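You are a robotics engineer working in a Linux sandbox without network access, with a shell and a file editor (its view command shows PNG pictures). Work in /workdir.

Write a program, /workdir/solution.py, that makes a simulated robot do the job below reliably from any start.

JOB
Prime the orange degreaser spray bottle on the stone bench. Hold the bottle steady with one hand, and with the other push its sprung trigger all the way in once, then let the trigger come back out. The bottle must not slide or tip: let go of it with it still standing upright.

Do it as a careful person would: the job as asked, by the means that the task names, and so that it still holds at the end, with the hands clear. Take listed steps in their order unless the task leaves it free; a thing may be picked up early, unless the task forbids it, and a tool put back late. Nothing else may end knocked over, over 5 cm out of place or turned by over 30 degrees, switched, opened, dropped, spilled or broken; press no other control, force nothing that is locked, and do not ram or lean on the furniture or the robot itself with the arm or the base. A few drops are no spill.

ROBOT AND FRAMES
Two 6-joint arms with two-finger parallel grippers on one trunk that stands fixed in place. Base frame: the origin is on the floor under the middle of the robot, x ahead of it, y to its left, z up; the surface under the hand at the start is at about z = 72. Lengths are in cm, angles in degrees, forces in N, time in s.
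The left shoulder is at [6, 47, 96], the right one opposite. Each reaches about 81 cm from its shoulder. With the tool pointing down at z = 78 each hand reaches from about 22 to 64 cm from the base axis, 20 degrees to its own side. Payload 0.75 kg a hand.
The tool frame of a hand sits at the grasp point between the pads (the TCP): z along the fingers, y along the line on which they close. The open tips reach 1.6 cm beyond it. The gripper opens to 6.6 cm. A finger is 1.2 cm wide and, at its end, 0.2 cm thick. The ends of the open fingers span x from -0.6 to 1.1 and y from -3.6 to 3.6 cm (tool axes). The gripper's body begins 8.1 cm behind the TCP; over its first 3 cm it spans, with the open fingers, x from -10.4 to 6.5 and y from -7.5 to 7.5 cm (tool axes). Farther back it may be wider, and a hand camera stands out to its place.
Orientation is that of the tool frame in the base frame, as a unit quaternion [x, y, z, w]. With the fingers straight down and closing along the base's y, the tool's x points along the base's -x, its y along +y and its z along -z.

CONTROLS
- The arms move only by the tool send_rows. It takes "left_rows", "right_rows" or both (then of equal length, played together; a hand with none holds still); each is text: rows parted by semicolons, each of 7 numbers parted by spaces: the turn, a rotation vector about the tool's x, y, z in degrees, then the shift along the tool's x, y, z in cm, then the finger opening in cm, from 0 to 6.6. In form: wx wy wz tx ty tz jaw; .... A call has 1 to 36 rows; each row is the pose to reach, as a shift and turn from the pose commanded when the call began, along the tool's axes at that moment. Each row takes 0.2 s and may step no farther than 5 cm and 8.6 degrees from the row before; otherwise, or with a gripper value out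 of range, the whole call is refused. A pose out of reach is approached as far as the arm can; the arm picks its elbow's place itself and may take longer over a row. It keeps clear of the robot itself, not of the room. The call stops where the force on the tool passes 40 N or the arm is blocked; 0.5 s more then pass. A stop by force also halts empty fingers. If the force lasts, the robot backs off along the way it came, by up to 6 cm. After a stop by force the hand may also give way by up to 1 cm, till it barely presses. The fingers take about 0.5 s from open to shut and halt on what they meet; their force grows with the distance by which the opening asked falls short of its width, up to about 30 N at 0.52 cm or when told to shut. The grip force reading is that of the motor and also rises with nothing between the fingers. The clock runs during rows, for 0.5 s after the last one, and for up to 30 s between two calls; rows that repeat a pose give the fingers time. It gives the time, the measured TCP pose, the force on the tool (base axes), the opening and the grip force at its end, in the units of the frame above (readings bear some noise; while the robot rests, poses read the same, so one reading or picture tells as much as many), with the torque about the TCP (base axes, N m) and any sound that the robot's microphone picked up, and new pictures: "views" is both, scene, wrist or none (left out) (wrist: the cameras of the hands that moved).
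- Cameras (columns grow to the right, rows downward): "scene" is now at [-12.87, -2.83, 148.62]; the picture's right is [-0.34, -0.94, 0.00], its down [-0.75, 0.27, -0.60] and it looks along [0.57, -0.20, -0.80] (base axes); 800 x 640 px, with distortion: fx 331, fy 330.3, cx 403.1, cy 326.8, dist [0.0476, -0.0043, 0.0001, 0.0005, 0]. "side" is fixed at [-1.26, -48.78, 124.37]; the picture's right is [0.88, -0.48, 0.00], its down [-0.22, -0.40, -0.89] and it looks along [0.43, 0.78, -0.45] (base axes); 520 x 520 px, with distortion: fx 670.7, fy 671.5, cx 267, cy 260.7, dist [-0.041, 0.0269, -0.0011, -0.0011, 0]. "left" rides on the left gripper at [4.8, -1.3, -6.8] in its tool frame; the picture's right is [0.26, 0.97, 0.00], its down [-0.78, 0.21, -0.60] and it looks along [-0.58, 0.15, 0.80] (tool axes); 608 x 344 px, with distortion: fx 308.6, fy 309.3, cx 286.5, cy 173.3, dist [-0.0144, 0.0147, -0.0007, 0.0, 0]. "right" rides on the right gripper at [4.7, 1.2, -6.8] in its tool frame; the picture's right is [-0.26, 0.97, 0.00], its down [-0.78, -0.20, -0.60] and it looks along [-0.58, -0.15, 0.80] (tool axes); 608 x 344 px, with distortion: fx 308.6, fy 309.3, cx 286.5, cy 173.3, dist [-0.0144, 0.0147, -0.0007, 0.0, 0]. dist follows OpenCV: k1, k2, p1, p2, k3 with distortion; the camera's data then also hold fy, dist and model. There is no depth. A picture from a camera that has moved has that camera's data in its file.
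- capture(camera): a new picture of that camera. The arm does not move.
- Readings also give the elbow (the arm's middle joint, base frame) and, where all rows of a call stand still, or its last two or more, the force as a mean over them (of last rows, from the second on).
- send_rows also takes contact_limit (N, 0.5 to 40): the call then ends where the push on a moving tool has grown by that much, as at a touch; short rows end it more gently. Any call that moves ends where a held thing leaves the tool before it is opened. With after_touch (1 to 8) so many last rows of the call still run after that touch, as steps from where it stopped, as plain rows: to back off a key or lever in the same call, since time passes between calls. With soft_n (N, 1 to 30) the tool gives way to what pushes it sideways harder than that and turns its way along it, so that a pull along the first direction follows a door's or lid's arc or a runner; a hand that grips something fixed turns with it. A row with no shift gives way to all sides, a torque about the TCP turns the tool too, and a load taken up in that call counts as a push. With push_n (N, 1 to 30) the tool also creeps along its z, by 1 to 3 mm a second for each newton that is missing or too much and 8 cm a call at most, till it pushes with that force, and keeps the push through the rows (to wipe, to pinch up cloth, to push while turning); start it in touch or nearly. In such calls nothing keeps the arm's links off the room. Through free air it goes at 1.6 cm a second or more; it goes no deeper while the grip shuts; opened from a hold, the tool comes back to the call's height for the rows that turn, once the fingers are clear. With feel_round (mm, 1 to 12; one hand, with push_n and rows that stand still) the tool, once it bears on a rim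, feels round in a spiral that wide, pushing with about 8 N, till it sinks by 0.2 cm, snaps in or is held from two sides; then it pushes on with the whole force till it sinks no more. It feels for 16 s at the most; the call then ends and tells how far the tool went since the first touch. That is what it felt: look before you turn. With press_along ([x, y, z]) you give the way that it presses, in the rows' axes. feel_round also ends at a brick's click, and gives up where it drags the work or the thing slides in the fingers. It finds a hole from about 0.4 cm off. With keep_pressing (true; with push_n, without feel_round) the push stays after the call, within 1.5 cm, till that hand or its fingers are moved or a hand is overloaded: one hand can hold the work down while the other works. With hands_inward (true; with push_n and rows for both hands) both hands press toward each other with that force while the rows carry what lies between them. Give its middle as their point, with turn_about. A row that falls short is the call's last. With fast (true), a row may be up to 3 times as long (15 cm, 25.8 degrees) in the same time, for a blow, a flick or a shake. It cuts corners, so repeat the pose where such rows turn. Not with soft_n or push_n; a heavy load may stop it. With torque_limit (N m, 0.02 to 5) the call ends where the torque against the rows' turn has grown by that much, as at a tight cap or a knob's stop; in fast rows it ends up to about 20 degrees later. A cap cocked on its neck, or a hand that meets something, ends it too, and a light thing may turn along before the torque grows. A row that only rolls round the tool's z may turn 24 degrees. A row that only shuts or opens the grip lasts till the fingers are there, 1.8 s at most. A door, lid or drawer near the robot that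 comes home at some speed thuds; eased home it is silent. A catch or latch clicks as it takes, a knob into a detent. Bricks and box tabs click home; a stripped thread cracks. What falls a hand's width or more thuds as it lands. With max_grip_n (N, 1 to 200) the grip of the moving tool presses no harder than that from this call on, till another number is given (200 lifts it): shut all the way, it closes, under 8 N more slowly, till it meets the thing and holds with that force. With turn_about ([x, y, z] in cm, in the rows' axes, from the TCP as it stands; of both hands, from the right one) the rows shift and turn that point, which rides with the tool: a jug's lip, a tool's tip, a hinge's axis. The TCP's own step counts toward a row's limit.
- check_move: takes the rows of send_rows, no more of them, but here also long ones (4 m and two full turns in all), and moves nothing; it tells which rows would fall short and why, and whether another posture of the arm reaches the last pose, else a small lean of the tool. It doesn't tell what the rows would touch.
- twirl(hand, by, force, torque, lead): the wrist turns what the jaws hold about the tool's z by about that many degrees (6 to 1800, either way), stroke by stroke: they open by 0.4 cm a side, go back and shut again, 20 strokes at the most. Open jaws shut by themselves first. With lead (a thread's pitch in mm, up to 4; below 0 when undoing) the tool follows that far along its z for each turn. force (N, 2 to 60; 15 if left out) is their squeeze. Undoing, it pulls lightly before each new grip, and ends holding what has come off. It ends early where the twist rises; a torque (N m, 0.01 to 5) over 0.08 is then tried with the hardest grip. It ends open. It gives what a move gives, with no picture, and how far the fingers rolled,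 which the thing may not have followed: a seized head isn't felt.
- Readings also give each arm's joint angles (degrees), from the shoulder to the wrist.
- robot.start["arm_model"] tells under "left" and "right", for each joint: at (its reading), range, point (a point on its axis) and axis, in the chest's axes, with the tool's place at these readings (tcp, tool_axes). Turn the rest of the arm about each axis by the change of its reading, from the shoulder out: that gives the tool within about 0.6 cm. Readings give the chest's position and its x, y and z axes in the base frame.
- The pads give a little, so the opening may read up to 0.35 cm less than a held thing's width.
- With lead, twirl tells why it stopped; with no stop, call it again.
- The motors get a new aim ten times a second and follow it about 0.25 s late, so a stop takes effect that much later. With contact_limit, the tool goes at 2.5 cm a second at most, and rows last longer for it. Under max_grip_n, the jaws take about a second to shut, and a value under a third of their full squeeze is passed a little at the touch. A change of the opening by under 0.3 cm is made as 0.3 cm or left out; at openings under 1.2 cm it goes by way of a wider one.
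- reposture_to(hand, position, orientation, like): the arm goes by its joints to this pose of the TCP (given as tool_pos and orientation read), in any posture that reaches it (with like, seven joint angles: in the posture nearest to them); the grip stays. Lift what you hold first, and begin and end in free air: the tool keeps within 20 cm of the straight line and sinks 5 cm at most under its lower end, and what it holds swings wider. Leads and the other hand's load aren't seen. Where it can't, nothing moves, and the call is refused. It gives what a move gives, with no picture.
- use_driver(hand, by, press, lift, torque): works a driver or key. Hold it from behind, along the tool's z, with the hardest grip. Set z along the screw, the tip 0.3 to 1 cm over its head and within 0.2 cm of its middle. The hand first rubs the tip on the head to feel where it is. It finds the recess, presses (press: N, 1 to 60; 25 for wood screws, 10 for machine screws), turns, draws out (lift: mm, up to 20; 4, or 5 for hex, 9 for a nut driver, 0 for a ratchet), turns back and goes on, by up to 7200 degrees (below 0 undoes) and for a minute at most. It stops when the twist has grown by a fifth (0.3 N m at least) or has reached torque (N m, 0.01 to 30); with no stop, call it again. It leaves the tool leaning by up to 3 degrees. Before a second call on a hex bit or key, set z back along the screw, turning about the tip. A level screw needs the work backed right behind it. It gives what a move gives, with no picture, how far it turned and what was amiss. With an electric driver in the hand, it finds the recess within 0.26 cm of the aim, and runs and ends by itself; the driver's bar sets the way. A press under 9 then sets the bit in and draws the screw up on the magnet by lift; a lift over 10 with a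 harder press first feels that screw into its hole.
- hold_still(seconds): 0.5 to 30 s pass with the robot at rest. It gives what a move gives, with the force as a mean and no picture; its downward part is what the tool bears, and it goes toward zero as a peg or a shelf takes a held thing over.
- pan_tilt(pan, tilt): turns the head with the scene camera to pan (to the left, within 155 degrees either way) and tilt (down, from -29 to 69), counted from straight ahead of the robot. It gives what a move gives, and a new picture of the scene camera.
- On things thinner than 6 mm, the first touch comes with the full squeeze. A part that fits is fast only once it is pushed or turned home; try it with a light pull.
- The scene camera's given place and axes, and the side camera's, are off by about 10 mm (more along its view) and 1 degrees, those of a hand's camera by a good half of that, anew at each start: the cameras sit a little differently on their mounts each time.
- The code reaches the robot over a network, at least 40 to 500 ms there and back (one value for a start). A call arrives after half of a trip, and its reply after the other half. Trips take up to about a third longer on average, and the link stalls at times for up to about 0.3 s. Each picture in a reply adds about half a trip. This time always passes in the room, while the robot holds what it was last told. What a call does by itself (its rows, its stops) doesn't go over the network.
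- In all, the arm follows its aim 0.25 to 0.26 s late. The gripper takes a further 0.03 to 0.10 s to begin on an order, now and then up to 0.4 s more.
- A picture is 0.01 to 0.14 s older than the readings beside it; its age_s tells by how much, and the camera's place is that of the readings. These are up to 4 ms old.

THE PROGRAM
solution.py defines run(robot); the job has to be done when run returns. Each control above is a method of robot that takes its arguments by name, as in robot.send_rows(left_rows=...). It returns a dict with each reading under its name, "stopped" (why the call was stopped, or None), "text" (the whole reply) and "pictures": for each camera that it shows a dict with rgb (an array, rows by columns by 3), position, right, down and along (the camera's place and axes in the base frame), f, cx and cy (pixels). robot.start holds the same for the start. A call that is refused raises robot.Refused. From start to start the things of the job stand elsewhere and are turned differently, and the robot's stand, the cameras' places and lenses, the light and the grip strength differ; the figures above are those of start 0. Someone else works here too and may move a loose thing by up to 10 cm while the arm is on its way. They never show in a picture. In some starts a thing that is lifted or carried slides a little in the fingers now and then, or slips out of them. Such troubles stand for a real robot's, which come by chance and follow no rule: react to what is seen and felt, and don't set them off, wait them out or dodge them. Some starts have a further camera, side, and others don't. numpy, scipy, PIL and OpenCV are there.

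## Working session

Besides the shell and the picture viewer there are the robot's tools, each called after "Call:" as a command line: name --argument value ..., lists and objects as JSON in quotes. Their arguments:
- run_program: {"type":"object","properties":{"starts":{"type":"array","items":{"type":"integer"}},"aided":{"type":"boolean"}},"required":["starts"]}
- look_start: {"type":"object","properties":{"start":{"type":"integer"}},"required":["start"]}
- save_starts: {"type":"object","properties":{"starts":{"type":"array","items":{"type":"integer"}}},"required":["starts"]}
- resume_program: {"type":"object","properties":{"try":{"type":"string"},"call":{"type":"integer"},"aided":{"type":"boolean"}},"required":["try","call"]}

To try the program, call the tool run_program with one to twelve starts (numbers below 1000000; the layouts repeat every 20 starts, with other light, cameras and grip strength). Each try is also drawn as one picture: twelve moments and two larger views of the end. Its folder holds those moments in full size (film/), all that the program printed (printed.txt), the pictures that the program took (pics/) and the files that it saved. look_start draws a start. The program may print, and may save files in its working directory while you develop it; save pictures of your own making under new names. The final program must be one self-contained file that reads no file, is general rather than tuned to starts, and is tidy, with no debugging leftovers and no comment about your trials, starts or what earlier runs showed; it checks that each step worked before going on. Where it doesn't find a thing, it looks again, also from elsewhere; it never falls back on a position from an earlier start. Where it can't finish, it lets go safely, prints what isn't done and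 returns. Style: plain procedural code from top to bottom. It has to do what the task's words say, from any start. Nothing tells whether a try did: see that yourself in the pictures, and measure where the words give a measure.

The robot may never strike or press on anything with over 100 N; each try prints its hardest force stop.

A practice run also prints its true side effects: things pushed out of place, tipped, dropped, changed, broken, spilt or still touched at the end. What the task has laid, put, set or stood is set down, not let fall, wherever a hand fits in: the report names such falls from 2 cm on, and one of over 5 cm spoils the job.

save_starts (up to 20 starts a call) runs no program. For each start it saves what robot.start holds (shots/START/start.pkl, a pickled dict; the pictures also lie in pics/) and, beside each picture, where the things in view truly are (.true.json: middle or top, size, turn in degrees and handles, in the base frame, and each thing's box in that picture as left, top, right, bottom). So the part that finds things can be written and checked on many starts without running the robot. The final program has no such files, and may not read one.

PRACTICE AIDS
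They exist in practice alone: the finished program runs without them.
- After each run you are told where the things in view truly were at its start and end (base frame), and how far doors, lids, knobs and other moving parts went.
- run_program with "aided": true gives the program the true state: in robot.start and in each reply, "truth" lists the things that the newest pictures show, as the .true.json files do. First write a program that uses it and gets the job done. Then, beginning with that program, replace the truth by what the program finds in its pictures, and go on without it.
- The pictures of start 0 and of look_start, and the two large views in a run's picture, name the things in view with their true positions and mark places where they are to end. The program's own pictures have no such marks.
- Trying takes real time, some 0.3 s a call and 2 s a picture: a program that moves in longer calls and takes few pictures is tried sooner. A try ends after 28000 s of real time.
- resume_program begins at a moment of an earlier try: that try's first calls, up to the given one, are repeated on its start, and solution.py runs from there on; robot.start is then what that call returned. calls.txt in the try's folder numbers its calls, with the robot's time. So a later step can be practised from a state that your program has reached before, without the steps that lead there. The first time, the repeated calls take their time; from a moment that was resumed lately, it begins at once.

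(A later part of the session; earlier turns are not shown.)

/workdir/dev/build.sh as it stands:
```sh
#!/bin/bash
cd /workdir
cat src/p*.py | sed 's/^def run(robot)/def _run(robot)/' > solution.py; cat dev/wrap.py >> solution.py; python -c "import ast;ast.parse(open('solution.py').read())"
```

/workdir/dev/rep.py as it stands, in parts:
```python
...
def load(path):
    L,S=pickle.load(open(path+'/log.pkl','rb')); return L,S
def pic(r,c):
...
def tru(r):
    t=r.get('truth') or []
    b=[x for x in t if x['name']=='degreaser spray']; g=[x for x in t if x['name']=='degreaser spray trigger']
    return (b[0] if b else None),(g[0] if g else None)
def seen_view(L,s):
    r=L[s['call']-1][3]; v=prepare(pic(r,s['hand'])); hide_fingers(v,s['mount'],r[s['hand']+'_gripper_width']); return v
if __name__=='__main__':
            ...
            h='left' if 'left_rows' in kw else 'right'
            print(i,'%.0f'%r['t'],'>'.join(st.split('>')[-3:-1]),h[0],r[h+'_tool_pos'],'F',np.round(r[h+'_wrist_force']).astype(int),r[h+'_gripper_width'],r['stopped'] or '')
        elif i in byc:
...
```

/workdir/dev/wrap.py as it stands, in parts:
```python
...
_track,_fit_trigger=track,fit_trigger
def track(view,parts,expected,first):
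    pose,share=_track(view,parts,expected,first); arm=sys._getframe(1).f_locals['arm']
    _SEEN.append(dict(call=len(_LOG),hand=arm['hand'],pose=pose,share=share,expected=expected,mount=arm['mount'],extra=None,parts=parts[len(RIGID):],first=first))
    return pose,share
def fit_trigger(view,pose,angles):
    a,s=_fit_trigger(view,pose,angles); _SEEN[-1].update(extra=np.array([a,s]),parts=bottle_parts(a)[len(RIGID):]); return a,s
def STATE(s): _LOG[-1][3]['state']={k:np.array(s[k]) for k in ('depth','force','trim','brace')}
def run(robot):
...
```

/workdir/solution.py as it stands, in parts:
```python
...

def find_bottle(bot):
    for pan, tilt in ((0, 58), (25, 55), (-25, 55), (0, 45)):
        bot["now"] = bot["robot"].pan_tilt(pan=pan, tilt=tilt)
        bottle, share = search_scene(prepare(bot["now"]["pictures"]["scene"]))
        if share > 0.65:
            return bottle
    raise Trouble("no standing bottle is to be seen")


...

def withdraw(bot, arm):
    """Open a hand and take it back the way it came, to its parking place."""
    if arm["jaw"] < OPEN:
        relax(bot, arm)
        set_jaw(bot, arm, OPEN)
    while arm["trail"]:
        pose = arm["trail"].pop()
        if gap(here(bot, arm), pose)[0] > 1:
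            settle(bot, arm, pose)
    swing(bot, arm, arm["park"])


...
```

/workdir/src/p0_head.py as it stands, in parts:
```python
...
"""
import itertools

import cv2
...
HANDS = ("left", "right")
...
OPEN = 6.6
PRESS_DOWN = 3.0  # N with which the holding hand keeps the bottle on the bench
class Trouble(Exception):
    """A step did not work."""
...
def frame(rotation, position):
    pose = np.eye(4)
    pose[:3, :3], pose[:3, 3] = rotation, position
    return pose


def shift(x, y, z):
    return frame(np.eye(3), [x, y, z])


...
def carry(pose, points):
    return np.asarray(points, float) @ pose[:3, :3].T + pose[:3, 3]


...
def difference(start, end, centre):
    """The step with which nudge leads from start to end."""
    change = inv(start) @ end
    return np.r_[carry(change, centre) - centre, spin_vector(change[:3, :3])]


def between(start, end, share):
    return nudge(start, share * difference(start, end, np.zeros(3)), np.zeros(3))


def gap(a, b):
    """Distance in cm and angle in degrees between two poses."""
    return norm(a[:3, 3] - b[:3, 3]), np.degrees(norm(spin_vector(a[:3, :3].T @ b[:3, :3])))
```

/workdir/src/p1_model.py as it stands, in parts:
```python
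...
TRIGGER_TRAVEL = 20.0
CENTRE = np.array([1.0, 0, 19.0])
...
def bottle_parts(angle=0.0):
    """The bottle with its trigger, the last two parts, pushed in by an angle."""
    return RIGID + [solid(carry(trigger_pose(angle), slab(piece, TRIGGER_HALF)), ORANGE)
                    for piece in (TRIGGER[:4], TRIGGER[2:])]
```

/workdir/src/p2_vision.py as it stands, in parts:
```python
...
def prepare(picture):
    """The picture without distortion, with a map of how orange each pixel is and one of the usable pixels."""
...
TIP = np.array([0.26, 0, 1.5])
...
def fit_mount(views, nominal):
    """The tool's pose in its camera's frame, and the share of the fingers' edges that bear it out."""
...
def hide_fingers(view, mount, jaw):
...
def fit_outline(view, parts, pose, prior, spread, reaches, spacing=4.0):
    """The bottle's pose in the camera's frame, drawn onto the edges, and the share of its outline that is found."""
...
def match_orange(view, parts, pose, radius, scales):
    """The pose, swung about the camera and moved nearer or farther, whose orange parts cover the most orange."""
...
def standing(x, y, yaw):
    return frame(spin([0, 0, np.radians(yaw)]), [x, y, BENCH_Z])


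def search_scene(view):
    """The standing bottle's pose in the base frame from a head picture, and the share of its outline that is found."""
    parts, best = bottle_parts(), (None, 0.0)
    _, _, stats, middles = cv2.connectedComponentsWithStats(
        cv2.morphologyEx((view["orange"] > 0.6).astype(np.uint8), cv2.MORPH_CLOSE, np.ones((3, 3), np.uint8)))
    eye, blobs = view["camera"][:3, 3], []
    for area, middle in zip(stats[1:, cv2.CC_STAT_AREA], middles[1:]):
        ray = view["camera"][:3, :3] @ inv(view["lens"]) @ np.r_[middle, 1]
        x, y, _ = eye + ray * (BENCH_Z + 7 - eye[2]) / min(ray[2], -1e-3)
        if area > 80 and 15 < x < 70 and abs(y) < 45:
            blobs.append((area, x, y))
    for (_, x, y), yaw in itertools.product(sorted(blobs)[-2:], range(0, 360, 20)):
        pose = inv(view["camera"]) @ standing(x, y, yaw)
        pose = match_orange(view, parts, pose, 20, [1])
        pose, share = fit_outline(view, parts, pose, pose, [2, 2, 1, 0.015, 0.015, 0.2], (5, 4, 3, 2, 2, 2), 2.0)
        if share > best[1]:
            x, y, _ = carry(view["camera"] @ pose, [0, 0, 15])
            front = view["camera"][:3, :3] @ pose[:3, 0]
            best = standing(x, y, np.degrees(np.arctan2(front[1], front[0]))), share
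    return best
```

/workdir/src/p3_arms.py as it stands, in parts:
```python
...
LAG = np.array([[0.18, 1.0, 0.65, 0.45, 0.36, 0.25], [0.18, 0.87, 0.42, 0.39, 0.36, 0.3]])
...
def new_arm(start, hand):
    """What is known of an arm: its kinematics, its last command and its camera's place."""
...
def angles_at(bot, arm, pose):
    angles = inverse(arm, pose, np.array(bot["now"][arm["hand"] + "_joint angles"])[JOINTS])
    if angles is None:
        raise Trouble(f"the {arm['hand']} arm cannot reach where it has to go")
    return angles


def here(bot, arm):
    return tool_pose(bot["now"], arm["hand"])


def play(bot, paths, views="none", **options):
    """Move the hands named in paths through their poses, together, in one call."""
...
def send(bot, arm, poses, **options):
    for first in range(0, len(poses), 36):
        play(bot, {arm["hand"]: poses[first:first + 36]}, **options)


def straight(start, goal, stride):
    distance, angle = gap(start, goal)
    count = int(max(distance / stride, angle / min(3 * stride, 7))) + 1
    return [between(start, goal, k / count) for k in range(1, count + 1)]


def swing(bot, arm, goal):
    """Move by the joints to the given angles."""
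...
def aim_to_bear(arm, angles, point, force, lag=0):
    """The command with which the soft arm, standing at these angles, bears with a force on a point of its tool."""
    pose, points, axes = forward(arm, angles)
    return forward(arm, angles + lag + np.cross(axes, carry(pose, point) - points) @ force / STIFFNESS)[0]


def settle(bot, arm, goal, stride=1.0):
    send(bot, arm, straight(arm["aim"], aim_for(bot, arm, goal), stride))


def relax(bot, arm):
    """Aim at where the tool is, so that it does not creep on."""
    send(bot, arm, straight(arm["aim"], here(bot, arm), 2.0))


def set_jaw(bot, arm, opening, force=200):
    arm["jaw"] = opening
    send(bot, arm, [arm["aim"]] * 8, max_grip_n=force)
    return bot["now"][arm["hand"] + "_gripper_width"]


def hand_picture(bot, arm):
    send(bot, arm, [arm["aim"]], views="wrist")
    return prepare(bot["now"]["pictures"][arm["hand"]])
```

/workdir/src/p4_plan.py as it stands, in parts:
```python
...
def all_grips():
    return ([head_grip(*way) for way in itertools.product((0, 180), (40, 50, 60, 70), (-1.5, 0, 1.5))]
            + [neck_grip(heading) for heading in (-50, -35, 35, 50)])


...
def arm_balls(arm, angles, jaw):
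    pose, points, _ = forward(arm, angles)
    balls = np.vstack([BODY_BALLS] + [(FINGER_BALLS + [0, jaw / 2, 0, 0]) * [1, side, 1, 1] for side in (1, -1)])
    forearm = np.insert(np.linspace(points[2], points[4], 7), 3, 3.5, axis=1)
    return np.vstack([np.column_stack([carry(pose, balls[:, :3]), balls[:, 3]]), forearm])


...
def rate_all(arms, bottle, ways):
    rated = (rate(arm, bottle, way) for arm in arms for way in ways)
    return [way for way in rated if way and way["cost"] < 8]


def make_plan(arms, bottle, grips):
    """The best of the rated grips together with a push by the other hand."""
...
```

Call:
run_program --starts '[16,2,0]' --aided true

```text
start 16: the program ran to its end; ended at 117 s after 76 calls; force stops 0; side effects: none; picture: runs/008_start16/film.png
truly, at the start (base frame, cm): degreaser spray middle [33.2, -15.2, 83.2], turned -78.0 degrees; degreaser spray trigger middle [32.6, -12.2, 90.0], turned to -0.0 degrees (shut 0.0, open 20.0); flat screwdriver middle [54.8, 1.0, 73.1], turned -24.0 degrees; pliers middle [51.7, -11.8, 72.8], turned 160.0 degrees; small ring spanner middle [54.9, -8.2, 72.4], turned 157.0 degrees; cover bolt middle [45.0, 20.4, 72.4], turned -26.0 degrees; long ring spanner middle [57.7, -6.8, 72.4], turned 156.0 degrees; bent holding rod middle [53.9, 15.6, 72.3], turned -152.0 degrees; cover bolt middle [47.0, 27.4, 72.4], turned 51.0 degrees; flywheel nut middle [52.5, 23.5, 72.5], turned -70.0 degrees; short t-spanner middle [63.2, 6.4, 73.0], turned -117.0 degrees; puller bolt middle [65.5, 12.5, 77.9], turned to 0.0 degrees (shut 0.0, open 1440.0); long t-spanner middle [62.5, 4.2, 72.7], turned -115.0 degrees; puller spindle middle [65.5, 12.5, 75.6], slid to 0.0 (shut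 0.0, open 0.6); flywheel puller middle [65.5, 12.5, 74.0], turned -90.0 degrees
truly, at the end (base frame, cm): degreaser spray middle [33.2, -15.3, 83.2], turned -78.0 degrees; degreaser spray trigger middle [32.5, -12.3, 90.0], turned to -0.0 degrees (shut 0.0, open 20.0); cover bolt middle [45.6, 53.9, 72.4], turned -9.0 degrees; cover bolt middle [47.0, 27.4, 72.4], turned 51.0 degrees; cover bolt middle [45.0, 20.4, 72.4], turned -26.0 degrees; cover bolt middle [50.0, 56.8, 72.4], turned -49.0 degrees
truly, parts that move: degreaser spray trigger turns from 0 (shut) to 20 (open) degrees: -0 at the start, -0 to 20 on the way, -0 at the end; puller bolt turns from 0 (shut) to 1440 (open) degrees: 0 at the start, 0 to 0 on the way, 0 at the end; puller spindle slides from 0 (shut) to 6 (open) mm: 0 at the start, 0 to 0 on the way, 0 at the end
20.0 True [0.1 2.1]

start 2: the program ran to its end; ended at 125 s after 80 calls; force stops 0; side effects: none; picture: runs/008_start2/film.png
truly, at the start (base frame, cm): degreaser spray middle [46.7, 8.9, 83.2], turned -78.0 degrees; degreaser spray trigger middle [46.1, 11.9, 90.0], turned to -0.0 degrees (shut 0.0, open 20.0); cover bolt middle [55.0, 30.4, 72.4], turned -26.0 degrees; cover bolt middle [57.0, 37.4, 72.4], turned 51.0 degrees; flywheel nut middle [62.5, 33.5, 72.5], turned -70.0 degrees; bent holding rod middle [63.9, 25.6, 72.3], turned -152.0 degrees; magneto cover middle [71.0, 49.3, 74.6], turned -104.0 degrees; puller bolt middle [75.5, 22.5, 77.9], turned to 0.0 degrees (shut 0.0, open 1440.0); puller spindle middle [75.5, 22.5, 75.6], slid to 0.0 (shut 0.0, open 0.6); flat screwdriver middle [64.8, 11.0, 73.1], turned -24.0 degrees; flywheel puller middle [75.5, 22.5, 74.0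], turned -90.0 degrees; cover bolt middle [55.6, 63.9, 72.4], turned -9.0 degrees; cover bolt middle [79.4, 37.1, 72.4], turned 91.0 degrees; pliers middle [61.7, -1.8, 72.8], turned 160.0 degrees; short t-spanner middle [73.2, 16.4, 73.0], turned -117.0 degrees; oil plug bolt middle [90.6, 35.9, 103.6], turned -90.0 degrees
truly, at the end (base frame, cm): degreaser spray middle [46.7, 9.1, 83.2], turned -78.0 degrees; degreaser spray trigger middle [46.0, 12.1, 90.0], turned to -0.0 degrees (shut 0.0, open 20.0)
truly, parts that move: degreaser spray trigger turns from 0 (shut) to 20 (open) degrees: -0 at the start, -0 to 20 on the way, -0 at the end; puller bolt turns from 0 (shut) to 1440 (open) degrees: 0 at the start, 0 to 0 on the way, 0 at the end; puller spindle slides from 0 (shut) to 6 (open) mm: 0 at the start, 0 to 0 on the way, 0 at the end
20.25 True [0.2 0.2]

start 0: the program ran to its end; ended at 134 s after 83 calls; force stops 0; side effects: none; picture: runs/008_start0/film.png
truly, at the start (base frame, cm): degreaser spray middle [35.0, -2.3, 83.2], turned 165.0 degrees; degreaser spray trigger middle [38.0, -3.1, 90.0], turned to -0.0 degrees (shut 0.0, open 20.0); cover bolt middle [45.0, 20.4, 72.4], turned -26.0 degrees; pliers middle [51.7, -11.8, 72.8], turned 160.0 degrees; flat screwdriver middle [54.8, 1.0, 73.1], turned -24.0 degrees; bent holding rod middle [53.9, 15.6, 72.3], turned -152.0 degrees; cover bolt middle [47.0, 27.4, 72.4], turned 51.0 degrees; small ring spanner middle [54.8, -8.3, 72.4], turned 157.0 degrees; flywheel nut middle [52.5, 23.5, 72.5], turned -70.0 degrees; long ring spanner middle [57.7, -6.8, 72.4], turned 156.0 degrees; puller bolt middle [65.5, 12.5, 77.9], turned to 0.0 degrees (shut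 0.0, open 1440.0); puller spindle middle [65.5, 12.5, 75.6], slid to 0.0 (shut 0.0, open 0.6); flywheel puller middle [65.5, 12.5, 74.0], turned -90.0 degrees; short t-spanner middle [63.2, 6.4, 73.0], turned -117.0 degrees; long t-spanner middle [62.5, 4.1, 72.7], turned -115.0 degrees
truly, at the end (base frame, cm): degreaser spray middle [34.9, -2.3, 83.2], turned 165.0 degrees; degreaser spray trigger middle [37.8, -3.0, 90.0], turned to -0.0 degrees (shut 0.0, open 20.0); cover bolt middle [45.6, 53.9, 72.4], turned -9.0 degrees; cover bolt middle [47.0, 27.4, 72.4], turned 51.0 degrees; cover bolt middle [45.0, 20.4, 72.4], turned -26.0 degrees; cover bolt middle [50.0, 56.8, 72.4], turned -49.0 degrees
truly, parts that move: degreaser spray trigger turns from 0 (shut) to 20 (open) degrees: -0 at the start, -0 to 20 on the way, -0 at the end; puller bolt turns from 0 (shut) to 1440 (open) degrees: 0 at the start, 0 to 0 on the way, 0 at the end; puller spindle slides from 0 (shut) to 6 (open) mm: 0 at the start, 0 to 0 on the way, 0 at the end
20.25 True [0.1 0.8]
```

```bash
cd /workdir/dev && python t11.py 008
```

```text
/workdir/runs/008_start0
35 P 2 d0.00 f0.0 0.0 0.0] H 7 br [ 0.0 0.0 mv [ 0.00 0.00 0.00] tip [ 5.22 0.24 16.61] q0.84 [ 0.00 0.98] -0.0 [ 0.0 0.0 0.0] 0
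37 P 9 d0.37 f0.0 0.0 0.0] H 15 br [ -0.0 -0.0 mv [ 0.01 0.01 0.00] tip [ 4.88 0.29 16.31] q0.85 [ 0.00 0.98] -0.0 [ 0.0 0.0 0.0] 0
39 P 16 d0.66 f0.0 -0.0 0.1] H 5 br [ -0.1 -0.1 mv [ 0.01 0.01 0.00] tip [ 4.60 0.22 16.21] q0.84 [ 0.00 0.97] -0.0 [ 0.0 0.0 0.0] 0
41 P 18 d0.77 f1.0 -0.0 0.3] H 5 br [ -0.1 -0.1 mv [ 0.00 0.00 0.01] tip [ 4.54 0.18 16.31] q0.84 [ 0.00 0.96] -0.0 [ 0.0 0.0 0.0] 0
43 P 19 d0.82 f2.4 -0.0 0.5] H 11 br [ 0.2 0.1 mv [-0.10 -0.06 0.03] tip [ 4.52 0.16 16.32] q0.83 [ 0.00 0.96] -0.0 [ 0.0 0.0 0.1] 0
45 P 19 d0.85 f3.9 0.0 0.6] H 9 br [ 0.6 0.3 mv [-0.10 -0.06 0.03] tip [ 4.51 0.15 16.33] q0.84 [ 0.00 0.96] -0.0 [ -0.1 -0.0 0.0] 0
47 P 21 d0.99 f4.7 0.1 0.8] H 8 br [ 1.2 0.6 mv [-0.16 -0.09 0.04] tip [ 4.43 0.14 16.30] q0.73 [ 1.50 0.91] 1.9 [ -0.1 -0.0 0.0] 0
49 P 27 d1.28 f4.4 0.1 0.9] H 9 br [ 1.9 1.1 mv [-0.17 -0.12 0.04] tip [ 4.21 0.12 16.26] q0.69 [ 5.50 0.92] 5.9 [ -0.1 -0.0 0.1] 0
51 P 26 d1.32 f5.9 0.2 1.1] H 11 br [ 2.6 1.5 mv [-0.17 -0.11 0.04] tip [ 4.14 0.12 16.24] q0.77 [ 6.50 0.91] 6.7 [ -0.1 -0.0 0.0] 0
53 P 28 d1.61 f5.6 0.2 1.2] H 11 br [ 3.1 1.8 mv [-0.14 -0.07 0.04] tip [ 3.82 0.11 16.20] q0.66 [11.50 0.85] 12.3 [ -0.1 -0.0 0.0] 0
55 P 30 d1.75 f6.4 0.3 1.4] H 16 br [ 3.5 2.0 mv [-0.10 -0.06 0.04] tip [ 3.66 0.10 16.19] q0.68 [14.50 0.87] 14.9 [ -0.1 -0.0 0.0] 0
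57 P 33 d2.10 f5.6 0.3 1.6] H 13 br [ 3.8 2.1 mv [-0.06 -0.04 0.04] tip [ 3.34 0.07 16.19] q0.65 [20.25 0.87] 20.0 [ -0.1 -0.0 0.0] 0
59 P 33 d2.10 f6.7 0.4 1.8] H 13 br [ 4.0 2.3 mv [-0.06 -0.04 0.04] tip [ 3.30 0.11 16.17] q0.83 [20.25 0.87] 20.0 [ -0.1 -0.0 0.0] 0
60 P 12 d1.69 f5.1 0.4 1.8] H 14 br [ 2.0 1.1 mv [ 0.08 0.05 0.11]
61 P 9 d0.96 f6.3 0.4 1.8] H 13 br [ 1.5 0.7 mv [-0.07 -0.01 0.07]
62 P 8 d0.75 f3.4 0.4 1.8] H 9 br [ 1.4 0.4 mv [-0.12 -0.00 0.04]
63 P 9 d0.73 f0.1 0.4 1.8] H 15 br [ 1.3 0.2 mv [-0.11 0.00 0.04]
64 P 9 d0.62 f0.0 0.4 1.8] H 5 br [ 1.2 0.1 mv [-0.11 -0.01 0.03]
65 P 11 d0.46 f0.0 0.4 1.8] H 6 br [ 1.1 0.1 mv [-0.11 -0.02 0.03]
66 P 11 d0.38 f0.0 0.4 1.8] H 6 br [ 1.1 0.1 mv [-0.10 -0.02 0.03]
67 P 12 d0.22 f0.0 0.4 1.8] H 6 br [ 1.0 0.1 mv [-0.10 -0.02 0.03]
68 P 12 d-0.01 f0.0 0.4 1.8] H 6 br [ 1.0 0.1 mv [-0.10 -0.02 0.03]
69 P 13 d-0.20 f0.0 0.4 1.8] H 7 br [ 1.0 0.1 mv [-0.09 -0.01 0.03]
70 P 9 d-0.20 f0.0 0.4 1.8] H 6 br [ 1.0 0.1 mv [-0.09 -0.01 0.03] tip [ 5.39 0.63 18.13] q0.78 [ 0.00 0.98] -0.0 [ -0.1 -0.0 0.0] 0
/workdir/runs/008_start16
35 P 11 d0.00 f0.0 0.0 0.0] H 5 br [ 0.0 0.0 mv [ 0.00 0.00 0.00] tip [ 5.07 0.13 16.67] q0.81 [ 0.00 0.96] -0.0 [ 0.0 0.0 0.0] 0
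37 P 17 d0.26 f0.0 0.0 0.0] H 10 br [ -0.0 0.0 mv [ 0.01 -0.00 -0.01] tip [ 4.80 0.21 16.45] q0.79 [ 0.00 0.96] -0.0 [ 0.0 0.0 0.0] 0
39 P 24 d0.45 f0.5 -0.1 0.1] H 9 br [ -0.0 0.0 mv [ 0.00 0.00 -0.01] tip [ 4.65 0.11 16.36] q0.79 [ 0.00 0.95] -0.0 [ 0.0 0.0 0.0] 0
41 P 21 d0.56 f1.4 -0.1 0.2] H 10 br [ 0.2 0.2 mv [-0.07 -0.05 -0.03] tip [ 4.60 0.02 16.28] q0.76 [ 0.25 0.92] 0.7 [ 0.0 0.0 0.0] 0
43 P 12 d0.70 f2.2 -0.1 0.4] H 9 br [ 0.6 0.4 mv [-0.10 -0.05 -0.03] tip [ 4.49 0.06 16.35] q0.65 [ 2.50 0.89] 3.0 [ -0.1 0.0 0.1] 0
45 P 25 d0.74 f3.6 -0.2 0.5] H 7 br [ 1.1 0.7 mv [-0.12 -0.03 -0.03] tip [ 4.45 0.11 16.37] q0.73 [ 3.25 0.91] 3.7 [ -0.1 -0.1 0.1] 0
47 P 26 d0.88 f4.5 -0.2 0.6] H 8 br [ 1.6 0.8 mv [-0.13 -0.01 -0.03] tip [ 4.34 0.12 16.52] q0.65 [ 5.75 0.84] 6.4 [ -0.1 -0.1 0.1] 0
49 P 29 d1.13 f4.5 -0.3 0.6] H 10 br [ 2.2 0.7 mv [-0.13 0.01 -0.03] tip [ 4.08 -0.00 16.96] q0.61 [12.25 0.90] 12.1 [ -0.1 0.0 0.1] 0
51 P 35 d1.35 f4.6 -0.3 0.5] H 11 br [ 2.7 0.7 mv [-0.13 0.01 -0.03] tip [ 3.87 -0.15 16.90] q0.63 [16.50 0.90] 16.6 [ -0.1 0.0 0.1] 0
53 P 33 d1.43 f5.1 -0.2 0.3] H 12 br [ 3.3 0.7 mv [-0.13 0.02 -0.03] tip [ 3.81 -0.20 16.73] q0.72 [17.50 0.89] 17.8 [ -0.1 0.0 0.1] 0
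55 P 24 d1.48 f5.8 -0.1 0.2] H 13 br [ 3.9 0.6 mv [-0.12 0.03 -0.01] tip [ 3.73 -0.19 16.72] q0.68 [19.50 0.89] 19.5 [ -0.1 0.0 0.0] 0
57 P 10 d1.56 f6.3 -0.0 0.2] H 13 br [ 4.4 0.4 mv [-0.12 0.05 -0.01] tip [ 3.67 -0.20 16.63] q0.78 [20.00 0.92] 20.0 [ -0.1 0.0 0.0] 0
58 P 25 d1.00 f5.9 -0.0 0.2] H 9 br [ 3.1 0.0 mv [-0.09 0.06 -0.01]
59 P 24 d0.62 f4.3 -0.0 0.2] H 9 br [ 2.2 -0.3 mv [-0.08 0.07 -0.01]
60 P 26 d0.50 f1.4 -0.0 0.2] H 7 br [ 1.6 -0.4 mv [-0.06 0.06 -0.01]
61 P 25 d0.14 f1.1 -0.0 0.2] H 8 br [ 1.2 -0.4 mv [-0.03 0.05 -0.04]
62 P 26 d-0.23 f0.9 -0.0 0.2] H 6 br [ 1.0 -0.4 mv [-0.05 0.03 -0.05]
63 P 24 d-0.23 f0.9 -0.0 0.2] H 8 br [ 1.0 -0.4 mv [-0.06 0.02 -0.05] tip [ 5.38 0.26 15.97] q0.83 [ 0.00 0.97] -0.0 [ -0.1 0.0 0.0] 0
/workdir/runs/008_start2
37 P 11 d0.00 f0.0 0.0 0.0] H 5 br [ 0.0 0.0 mv [ 0.00 0.00 0.00] tip [ 5.09 -0.18 16.58] q0.75 [ 0.00 0.94] -0.0 [ 0.0 0.0 0.0] 0
39 P 18 d0.41 f0.0 0.0 0.0] H 7 br [ 0.0 0.0 mv [ 0.00 0.00 0.00] tip [ 4.67 -0.20 16.46] q0.72 [ 0.00 0.92] -0.0 [ 0.0 0.0 0.0] 0
41 P 20 d0.55 f0.8 0.1 0.1] H 7 br [ 0.1 0.2 mv [-0.03 -0.05 0.02] tip [ 4.59 -0.22 16.46] q0.72 [ 0.00 0.92] -0.0 [ -0.0 -0.1 0.1] 0
43 P 11 d0.65 f1.8 0.2 0.1] H 6 br [ 0.5 0.8 mv [-0.10 -0.13 0.03] tip [ 4.57 -0.21 16.45] q0.72 [ 0.25 0.91] 0.4 [ -0.0 -0.1 0.1] 1
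45 P 11 d0.79 f2.6 0.3 0.2] H 8 br [ 0.9 1.2 mv [-0.08 -0.10 0.03] tip [ 4.37 -0.10 16.38] q0.62 [ 2.75 0.81] 3.3 [ -0.0 -0.1 0.1] 0
47 P 9 d0.93 f3.3 0.4 0.3] H 11 br [ 1.2 1.4 mv [-0.07 -0.05 0.02] tip [ 4.20 -0.10 16.34] q0.59 [ 6.00 0.81] 6.4 [ -0.0 -0.1 0.0] 0
49 P 10 d0.99 f4.7 0.4 0.4] H 11 br [ 1.5 1.5 mv [-0.06 -0.04 0.01] tip [ 4.15 -0.16 16.34] q0.62 [ 7.50 0.90] 7.8 [ -0.0 -0.1 0.0] 0
51 P 11 d1.11 f5.6 0.5 0.6] H 13 br [ 1.6 1.6 mv [-0.04 -0.01 0.01] tip [ 4.02 -0.17 16.32] q0.60 [10.00 0.91] 10.1 [ 0.0 0.0 0.0] 0
53 P 13 d1.24 f6.4 0.6 0.7] H 10 br [ 1.8 1.6 mv [-0.04 -0.01 0.01] tip [ 3.89 -0.16 16.30] q0.60 [12.00 0.90] 12.2 [ 0.0 0.0 0.0] 0
55 P 11 d1.32 f7.6 0.7 0.8] H 16 br [ 1.8 1.5 mv [-0.01 0.02 0.03] tip [ 3.74 -0.12 16.28] q0.61 [14.25 0.88] 14.3 [ 0.0 0.0 0.0] 0
57 P 14 d1.42 f8.7 0.8 1.0] H 13 br [ 1.8 1.4 mv [ 0.02 0.05 0.03] tip [ 3.63 -0.13 16.27] q0.60 [16.25 0.89] 16.3 [ 0.1 -0.0 0.0] 0
59 P 16 d1.73 f7.6 0.8 1.2] H 18 br [ 1.8 1.2 mv [-0.00 0.04 0.03] tip [ 3.35 0.30 16.20] q0.56 [20.25 0.88] 20.0 [ 0.1 -0.0 0.1] 0
61 P 18 d1.73 f8.6 0.7 1.4] H 17 br [ 1.8 1.1 mv [-0.02 0.01 0.05] tip [ 3.38 0.18 16.24] q0.67 [20.25 0.88] 20.0 [ 0.1 -0.0 0.1] 1
62 P 26 d1.11 f7.9 0.7 1.4] H 9 br [ 1.0 0.6 mv [ 0.01 0.02 0.05]
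63 P 27 d0.52 f7.2 0.7 1.4] H 8 br [ 0.4 0.1 mv [ 0.04 0.06 0.04]
64 P 24 d0.28 f4.3 0.7 1.4] H 11 br [ -0.4 -0.5 mv [ 0.15 0.12 0.04]
65 P 22 d0.10 f1.8 0.7 1.4] H 5 br [ -0.9 -0.8 mv [ 0.18 0.11 0.04]
66 P 22 d-0.23 f1.1 0.7 1.4] H 5 br [ -1.0 -0.7 mv [ 0.11 0.06 0.03]
67 P 20 d-0.23 f1.1 0.7 1.4] H 5 br [ -1.0 -0.7 mv [ 0.11 0.06 0.03] tip [ 5.20 0.71 17.08] q0.77 [ 0.25 0.95] -0.0 [ 0.2 -0.0 0.1] 0
```

```bash
cd /workdir && cat > src/p5_task.py <<'EOF'
# ---------------------------------------------------------------- looking

def park(bot, arm):
    """Lift a hand above the bottle's height and take it out to its side."""
    x, y, z = arm["aim"][:3, 3]
    raised = frame(arm["aim"][:3, :3], [x, y, max(z, 102)])
    aside = frame(raised[:3, :3], [28, 40 if arm["hand"] == "left" else -40, 108])
    send(bot, arm, straight(arm["aim"], raised, 2) + straight(raised, aside, 3))
    arm["park"] = angles_at(bot, arm, aside)


def calibrate(bot, arm):
    """Find how the hand's camera sits, from its fingers against several backgrounds."""
    views, parked = [prepare(bot["robot"].start["pictures"][arm["hand"]])], arm["aim"]
    for ahead in (0, 6, 12):
        send(bot, arm, straight(arm["aim"], shift(ahead, 0, 0) @ parked, 2))
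        views.append(hand_picture(bot, arm))
        mount, share = fit_mount(views, arm["mount"])
        if share > 0.6:
            arm["mount"] = mount
            return
    raise Trouble(f"the {arm['hand']} camera does not show its fingers clearly")


def find_bottle(bot):
    for pan, tilt in ((0, 58), (25, 55), (-25, 55), (0, 45)):
        bot["now"] = bot["robot"].pan_tilt(pan=pan, tilt=tilt)
        bottle, share = search_scene(prepare(bot["now"]["pictures"]["scene"]))
        if share > 0.65:
            return bottle
    raise Trouble("no standing bottle is to be seen")


def track(view, parts, expected, first):
    """The bottle's pose in a hand camera's frame, searched widely at the first look and nearby after it."""
    start, spread = expected, [0.5] * 3 + [0.015] * 3
    if first:
        start, spread = match_orange(view, parts, expected, 140, (0.75, 0.87, 1, 1.13, 1.27)), [2, 2, 2, 0.06, 0.06, 0.08]
    return max((fit_outline(view, parts, start, start, spread, reaches)
                for reaches in ((24, 18, 12, 8, 6, 4, 3, 2, 2), (10, 8, 6, 4, 3, 2, 2))), key=lambda fit: fit[1])


def sight(bot, arm, first=False, trigger=0.0, least=0.5):
    """Renew the arm's estimate of the bottle's pose; returns the picture and the pose in its camera's frame."""
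    for _ in range(2):
        view = hand_picture(bot, arm)
        hide_fingers(view, arm["mount"], bot["now"][arm["hand"] + "_gripper_width"])
        to_camera = arm["mount"] @ inv(here(bot, arm))
        pose, share = track(view, bottle_parts(trigger), to_camera @ arm["bottle"], first)
        jump = difference(to_camera @ arm["bottle"], pose, CENTRE)
        if share > least and norm(jump[:3]) < (6.5 if first else 1.8) and norm(jump[3:]) < np.radians(15):
            arm["bottle"] = inv(to_camera) @ pose
            return view, pose
    raise Trouble(f"the {arm['hand']} camera does not show the bottle where it was")


def read_trigger(bot, arm, last):
    """How many degrees the trigger is in."""
    view, pose = sight(bot, arm, trigger=last, least=0.3)
    angle, _ = fit_trigger(view, pose, np.arange(-3, 25.0))
    pose, _ = fit_outline(view, bottle_parts(angle), pose, pose, [0.3] * 3 + [0.015] * 3, (6, 4, 3, 2, 2))
    angle, share = fit_trigger(view, pose, angle + np.arange(-1.5, 1.6, 0.25))
    if share < 0.35:
        raise Trouble("the trigger is not to be made out")
    return angle


# ---------------------------------------------------------------- coming and going

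def come_in(bot, way, bottle, slack):
    """Lead a hand along its way by its camera, till it is at the end within a slack along the tool's axes."""
    arm = way["arm"]
    arm["bottle"] = bottle
    bot["busy"].append(arm)
    swing(bot, arm, way["postures"][0])
    sight(bot, arm, first=True)
    for pose, near in zip(way["poses"], (2.5, 0.9, 0.5, 0.3, slack)):
        for steps in itertools.count():
            excess = (abs(difference(arm["bottle"] @ pose, here(bot, arm), way["point"])[:3]) - near).max()
            if excess < (0 if steps < 4 else 0.3):
                break
            if steps == 8:
                raise Trouble(f"the {arm['hand']} hand does not get to its place")
            arm["trail"].append(here(bot, arm))
            settle(bot, arm, arm["bottle"] @ pose)
            sight(bot, arm)
    relax(bot, arm)


def withdraw(bot):
    """Open the hands and take them back the way they came, the last one first."""
    while bot["busy"]:
        arm = bot["busy"].pop()
        if arm["jaw"] < OPEN:
            relax(bot, arm)
            if max(set_jaw(bot, arm, OPEN), set_jaw(bot, arm, OPEN)) < OPEN - 0.5:
                raise Trouble(f"the {arm['hand']} hand does not open")
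        while arm["trail"]:
            pose = arm["trail"].pop()
            if gap(here(bot, arm), pose)[0] > 1:
                with contextlib.suppress(Trouble):
                    settle(bot, arm, pose)
        swing(bot, arm, arm["park"])


def take_hold(bot, grip, bottle):
    """Grip the bottle, gently at first, and keep it down; returns where the hand has found it standing."""
    arm = grip["arm"]
    come_in(bot, grip, bottle, [0.3, 0.15, 0.3])
    sight(bot, arm)
    for force in (5, 200):
        if abs(set_jaw(bot, arm, 0, force) - grip["width"]) > 0.4:
            raise Trouble("the fingers have not closed on the bottle as they should")
    angles = angles_at(bot, arm, here(bot, arm))
    send(bot, arm, straight(arm["aim"], aim_to_bear(arm, angles, TIP, [0, 0, -PRESS_DOWN]), 0.3))
    sight(bot, arm)
    grip["balls"] = [arm_balls(arm, angles, grip["width"])]
    return upright(arm["bottle"])


# ---------------------------------------------------------------- the stroke

def new_stroke(bot, holder, push):
    """The state of the pushing finger's straight way into the trigger, and of the hand that holds against it."""
    pusher = push["arm"]
    start, inward = here(bot, pusher), -pusher["bottle"][:3, 0]
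    travel = angles_at(bot, pusher, shift(*1.5 * inward) @ start) - angles_at(bot, pusher, start)
    return dict(holder=holder, pusher=pusher, finger=push["point"], line=carry(push["poses"][-1], push["point"]),
                start=start, inward=inward, lag=np.clip(travel / 0.5, -1, 1) * LAG.mean(0), rest=here(bot, holder),
                depth=0.0, force=0.0, trim=np.zeros(3), brace=np.zeros(3))


def advance(bot, stroke, step):
    """Move the finger in or out by a step while the holder bears against it. What the finger falls short
    adds to its force in the next step, and what the holder yields adds to its brace."""
    holder, pusher, inward, goal = stroke["holder"], stroke["pusher"], stroke["inward"], stroke["depth"] + step
    push = aim_to_bear(pusher, angles_at(bot, pusher, shift(*goal * inward + stroke["trim"]) @ stroke["start"]),
                       stroke["finger"], stroke["force"] * (inward + [0, 0, 0.2]), np.sign(step) * stroke["lag"])
    hold = aim_to_bear(holder, angles_at(bot, holder, stroke["rest"]),
                       TIP, stroke["brace"] - 0.7 * stroke["force"] * inward - [0, 0, PRESS_DOWN])
    play(bot, {arm["hand"]: [between(arm["aim"], aim, 0.5), aim, aim] for arm, aim in ((pusher, push), (holder, hold))})
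    stroke["depth"] = (carry(here(bot, pusher), stroke["finger"]) - carry(stroke["start"], stroke["finger"])) @ inward
    stroke["force"] = max(stroke["force"] + 7 * (goal - stroke["depth"]), 0)
    stroke["brace"] += 4 * (carry(stroke["rest"], TIP) - carry(here(bot, holder), TIP)) * [1, 1, 0]


def push_in(bot, stroke):
    """Push the trigger step by step till it is seen at its stop."""
    pusher = stroke["pusher"]
    angles = [read_trigger(bot, pusher, 0)]
    while stroke["depth"] < 3.2 and stroke["force"] < 20:
        advance(bot, stroke, 0.25 if angles[-1] < 16 else 0.15)
        angles.append(read_trigger(bot, pusher, angles[-1]))
        bot["deepest"] = max(bot["deepest"], angles[-1])
        if min(angles[-2:]) > TRIGGER_TRAVEL - 0.6 or min(angles[-5:]) > TRIGGER_TRAVEL - 2:
            return
        astray = (carry(inv(pusher["bottle"]) @ here(bot, pusher), stroke["finger"]) - stroke["line"])[1:]
        if abs(astray).max() > 1.1:
            raise Trouble("the finger is sliding off the trigger")
        stroke["trim"] -= 0.6 * pusher["bottle"][:3, 1:3] @ (astray - astray.clip([-0.1, -0.25], [0.1, 0.1]))
    raise Trouble("the trigger does not go all the way in")


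def let_out(bot, stroke):
    """Draw the finger back off the trigger, while both hands ease off."""
    for _ in range(12):
        for effort in ("force", "brace", "trim"):
            stroke[effort] *= 0.65
        with contextlib.suppress(Trouble):
            advance(bot, stroke, -0.35)
        if stroke["depth"] < -0.2:
            return


def work_trigger(bot, holder, push, bottle):
    come_in(bot, push, bottle, 0.2)
    stroke = new_stroke(bot, holder, push)
    try:
        push_in(bot, stroke)
        bot["to do"].remove("push the trigger all the way in")
    finally:
        let_out(bot, stroke)
    if read_trigger(bot, push["arm"], 0) > 2.5:
        raise Trouble("the trigger stays in")
    bot["to do"].remove("let it come back out")


# ---------------------------------------------------------------- the job

def prime(bot):
    """Hold, push and let go. After a hitch the hands back off and it begins anew, unless the trigger has been in."""
    arms = [bot[hand] for hand in HANDS]
    for arm in arms:
        park(bot, arm)
        calibrate(bot, arm)
    for tries_left in range(4, -1, -1):
        bottle = find_bottle(bot)
        try:
            grip, _ = make_plan(arms, bottle, rate_all(arms, bottle, all_grips()))
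            held = take_hold(bot, grip, bottle)
            _, push = make_plan(arms, held, [grip])
            work_trigger(bot, grip["arm"], push, held)
            return bottle
        except Trouble as trouble:
            if not tries_left or bot["deepest"] > 0.85 * TRIGGER_TRAVEL:
                raise
            print(f"Beginning anew: {trouble}.")
        finally:
            withdraw(bot)


def run(robot):
    bot = {hand: new_arm(robot.start, hand) for hand in HANDS}
    bot.update({"robot": robot, "now": robot.start, "busy": [], "deepest": 0.0,
                "to do": ["push the trigger all the way in", "let it come back out", "see the bottle standing in its place"]})
    try:
        moved, turned = gap(prime(bot), find_bottle(bot))
        if moved > 1.5 or turned > 10:
            raise Trouble(f"the bottle has moved by {moved:.1f} cm and turned by {turned:.0f} degrees")
        print(f"Primed. The bottle stands upright, {moved:.1f} cm from where it stood.")
    except (Trouble, robot.Refused) as trouble:
        print(f"Stopped, as {trouble}. Not done: {'; '.join(bot['to do'])}.")
EOF
python - <<'EOF'
p=open('src/p0_head.py').read()
p=p.replace('import itertools\n','import contextlib\nimport itertools\n')
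open('src/p0_head.py','w').write(p)
p=open('src/p2_vision.py').read()
p=p.replace('''def search_scene''','''def upright(pose):
    """The bottle standing on the bench with its neck and heading as in the given pose."""
    x, y, _ = carry(pose, [0, 0, 16])
    return standing(x, y, np.degrees(np.arctan2(pose[1, 0], pose[0, 0])))


def search_scene''')
p=p.replace('''            x, y, _ = carry(view["camera"] @ pose, [0, 0, 15])
            front = view["camera"][:3, :3] @ pose[:3, 0]
            best = standing(x, y, np.degrees(np.arctan2(front[1], front[0]))), share
''','''            best = upright(view["camera"] @ pose), share
''')
open('src/p2_vision.py','w').write(p)
p=open('dev/wrap.py').read()
p=p.replace('''def STATE(s): _LOG''','''_advance=advance
def advance(bot,s,step):
    _advance(bot,s,step); _LOG''')
open('dev/wrap.py','w').write(p)
EOF
cat > dev/sum.py <<'EOF'
from rep import *
for run in sys.argv[1:]:
  for path in sorted(glob.glob('/workdir/runs/'+run+'*'),key=lambda p:(p.split('_')[0],int(p.split('start')[-1]))):
    if not os.path.exists(path+'/log.pkl'): continue
    L,S=load(path); o=[path.split('/')[-1]]
    ph=[s['hand'] for s in S if s['extra'] is not None]
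    if not ph: print(o,'no push'); continue
    h=ph[-1]; k=[x for x in HANDS if x!=h][0]
    tb=[(i,tru(x[3])) for i,x in enumerate(L) if tru(x[3])[0]]
    ij=[i for i,x in enumerate(L) if 'take_hold>set_jaw' in x[0]][-2]
    if tb:
        i0=max([i for i,x in enumerate(L) if 'find_bottle' in x[0] and i<ij]); c0=[b for i,(b,g) in tb if i<=i0][-1]
        d=[(norm(np.subtract(b['centre'],c0['centre'])[:2]),b['tilt'],abs((b['yaw']-c0['yaw']+180)%360-180)) for i,(b,g) in tb if i>=i0]
        o+=['move %.1f/%.1f tilt %d yaw %d'%(max(x[0] for x in d),d[-1][0],max(x[1] for x in d),max(x[2] for x in d))]
    F=lambda hand,key:max([norm(x[3][hand+'_wrist_force']) for x in L if key in x[0]]+[0])
    o+=['w%.2f'%L[ij+1][3][k+'_gripper_width'],'F come %.0f,%.0f push %.0f,%.0f back %.0f'%(F(k,'come_in'),F(h,'come_in'),F(k,'push_in'),F(h,'push_in'),max(F(k,'withdraw'),F(h,'withdraw')))]
    J=lambda s:norm(difference(s['expected'],s['pose'],CENTRE)[:3])
    o+=['q %.2f %.2f jump %.1f %.1f'%(min(s['share'] for s in S if s['extra'] is None),min(s['share'] for s in S if s['extra'] is not None),max(J(s) for s in S if s['first']),max(J(s) for s in S if not s['first']))]
    P=[s for s in S if s['extra'] is not None]; tips=[]
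    for s in P[:-1]:
        T=inv(s['pose'])@s['mount']; tips.append(carry(T,TIP+[0,np.sign(T[0,1])*3.3,0]))
    tips=np.array(tips); z=T[:3,2]
    o+=['slant %.0f'%np.degrees(np.arctan2(-z[0],abs(z[1]))),'y %.2f..%.2f z %.2f..%.2f'%((tips[:,1]*np.sign(z[1])).min(),(tips[:,1]*np.sign(z[1])).max(),tips[:,2].min(),tips[:,2].max()),'n',len(P),'tq %.2f'%min(s['extra'][1] for s in P)]
    o+=['ang',' '.join('%.1f'%s['extra'][0]+('/%.1f'%tru(L[s['call']-1][3])[1]['now'] if tru(L[s['call']-1][3])[1] else '') for s in P[-3:-1]),'f %.0f'%max(x[3]['state']['force'] for x in L if 'state' in x[3])]
    print(*o)
EOF
dev/build.sh
```

```text
(no output)
```

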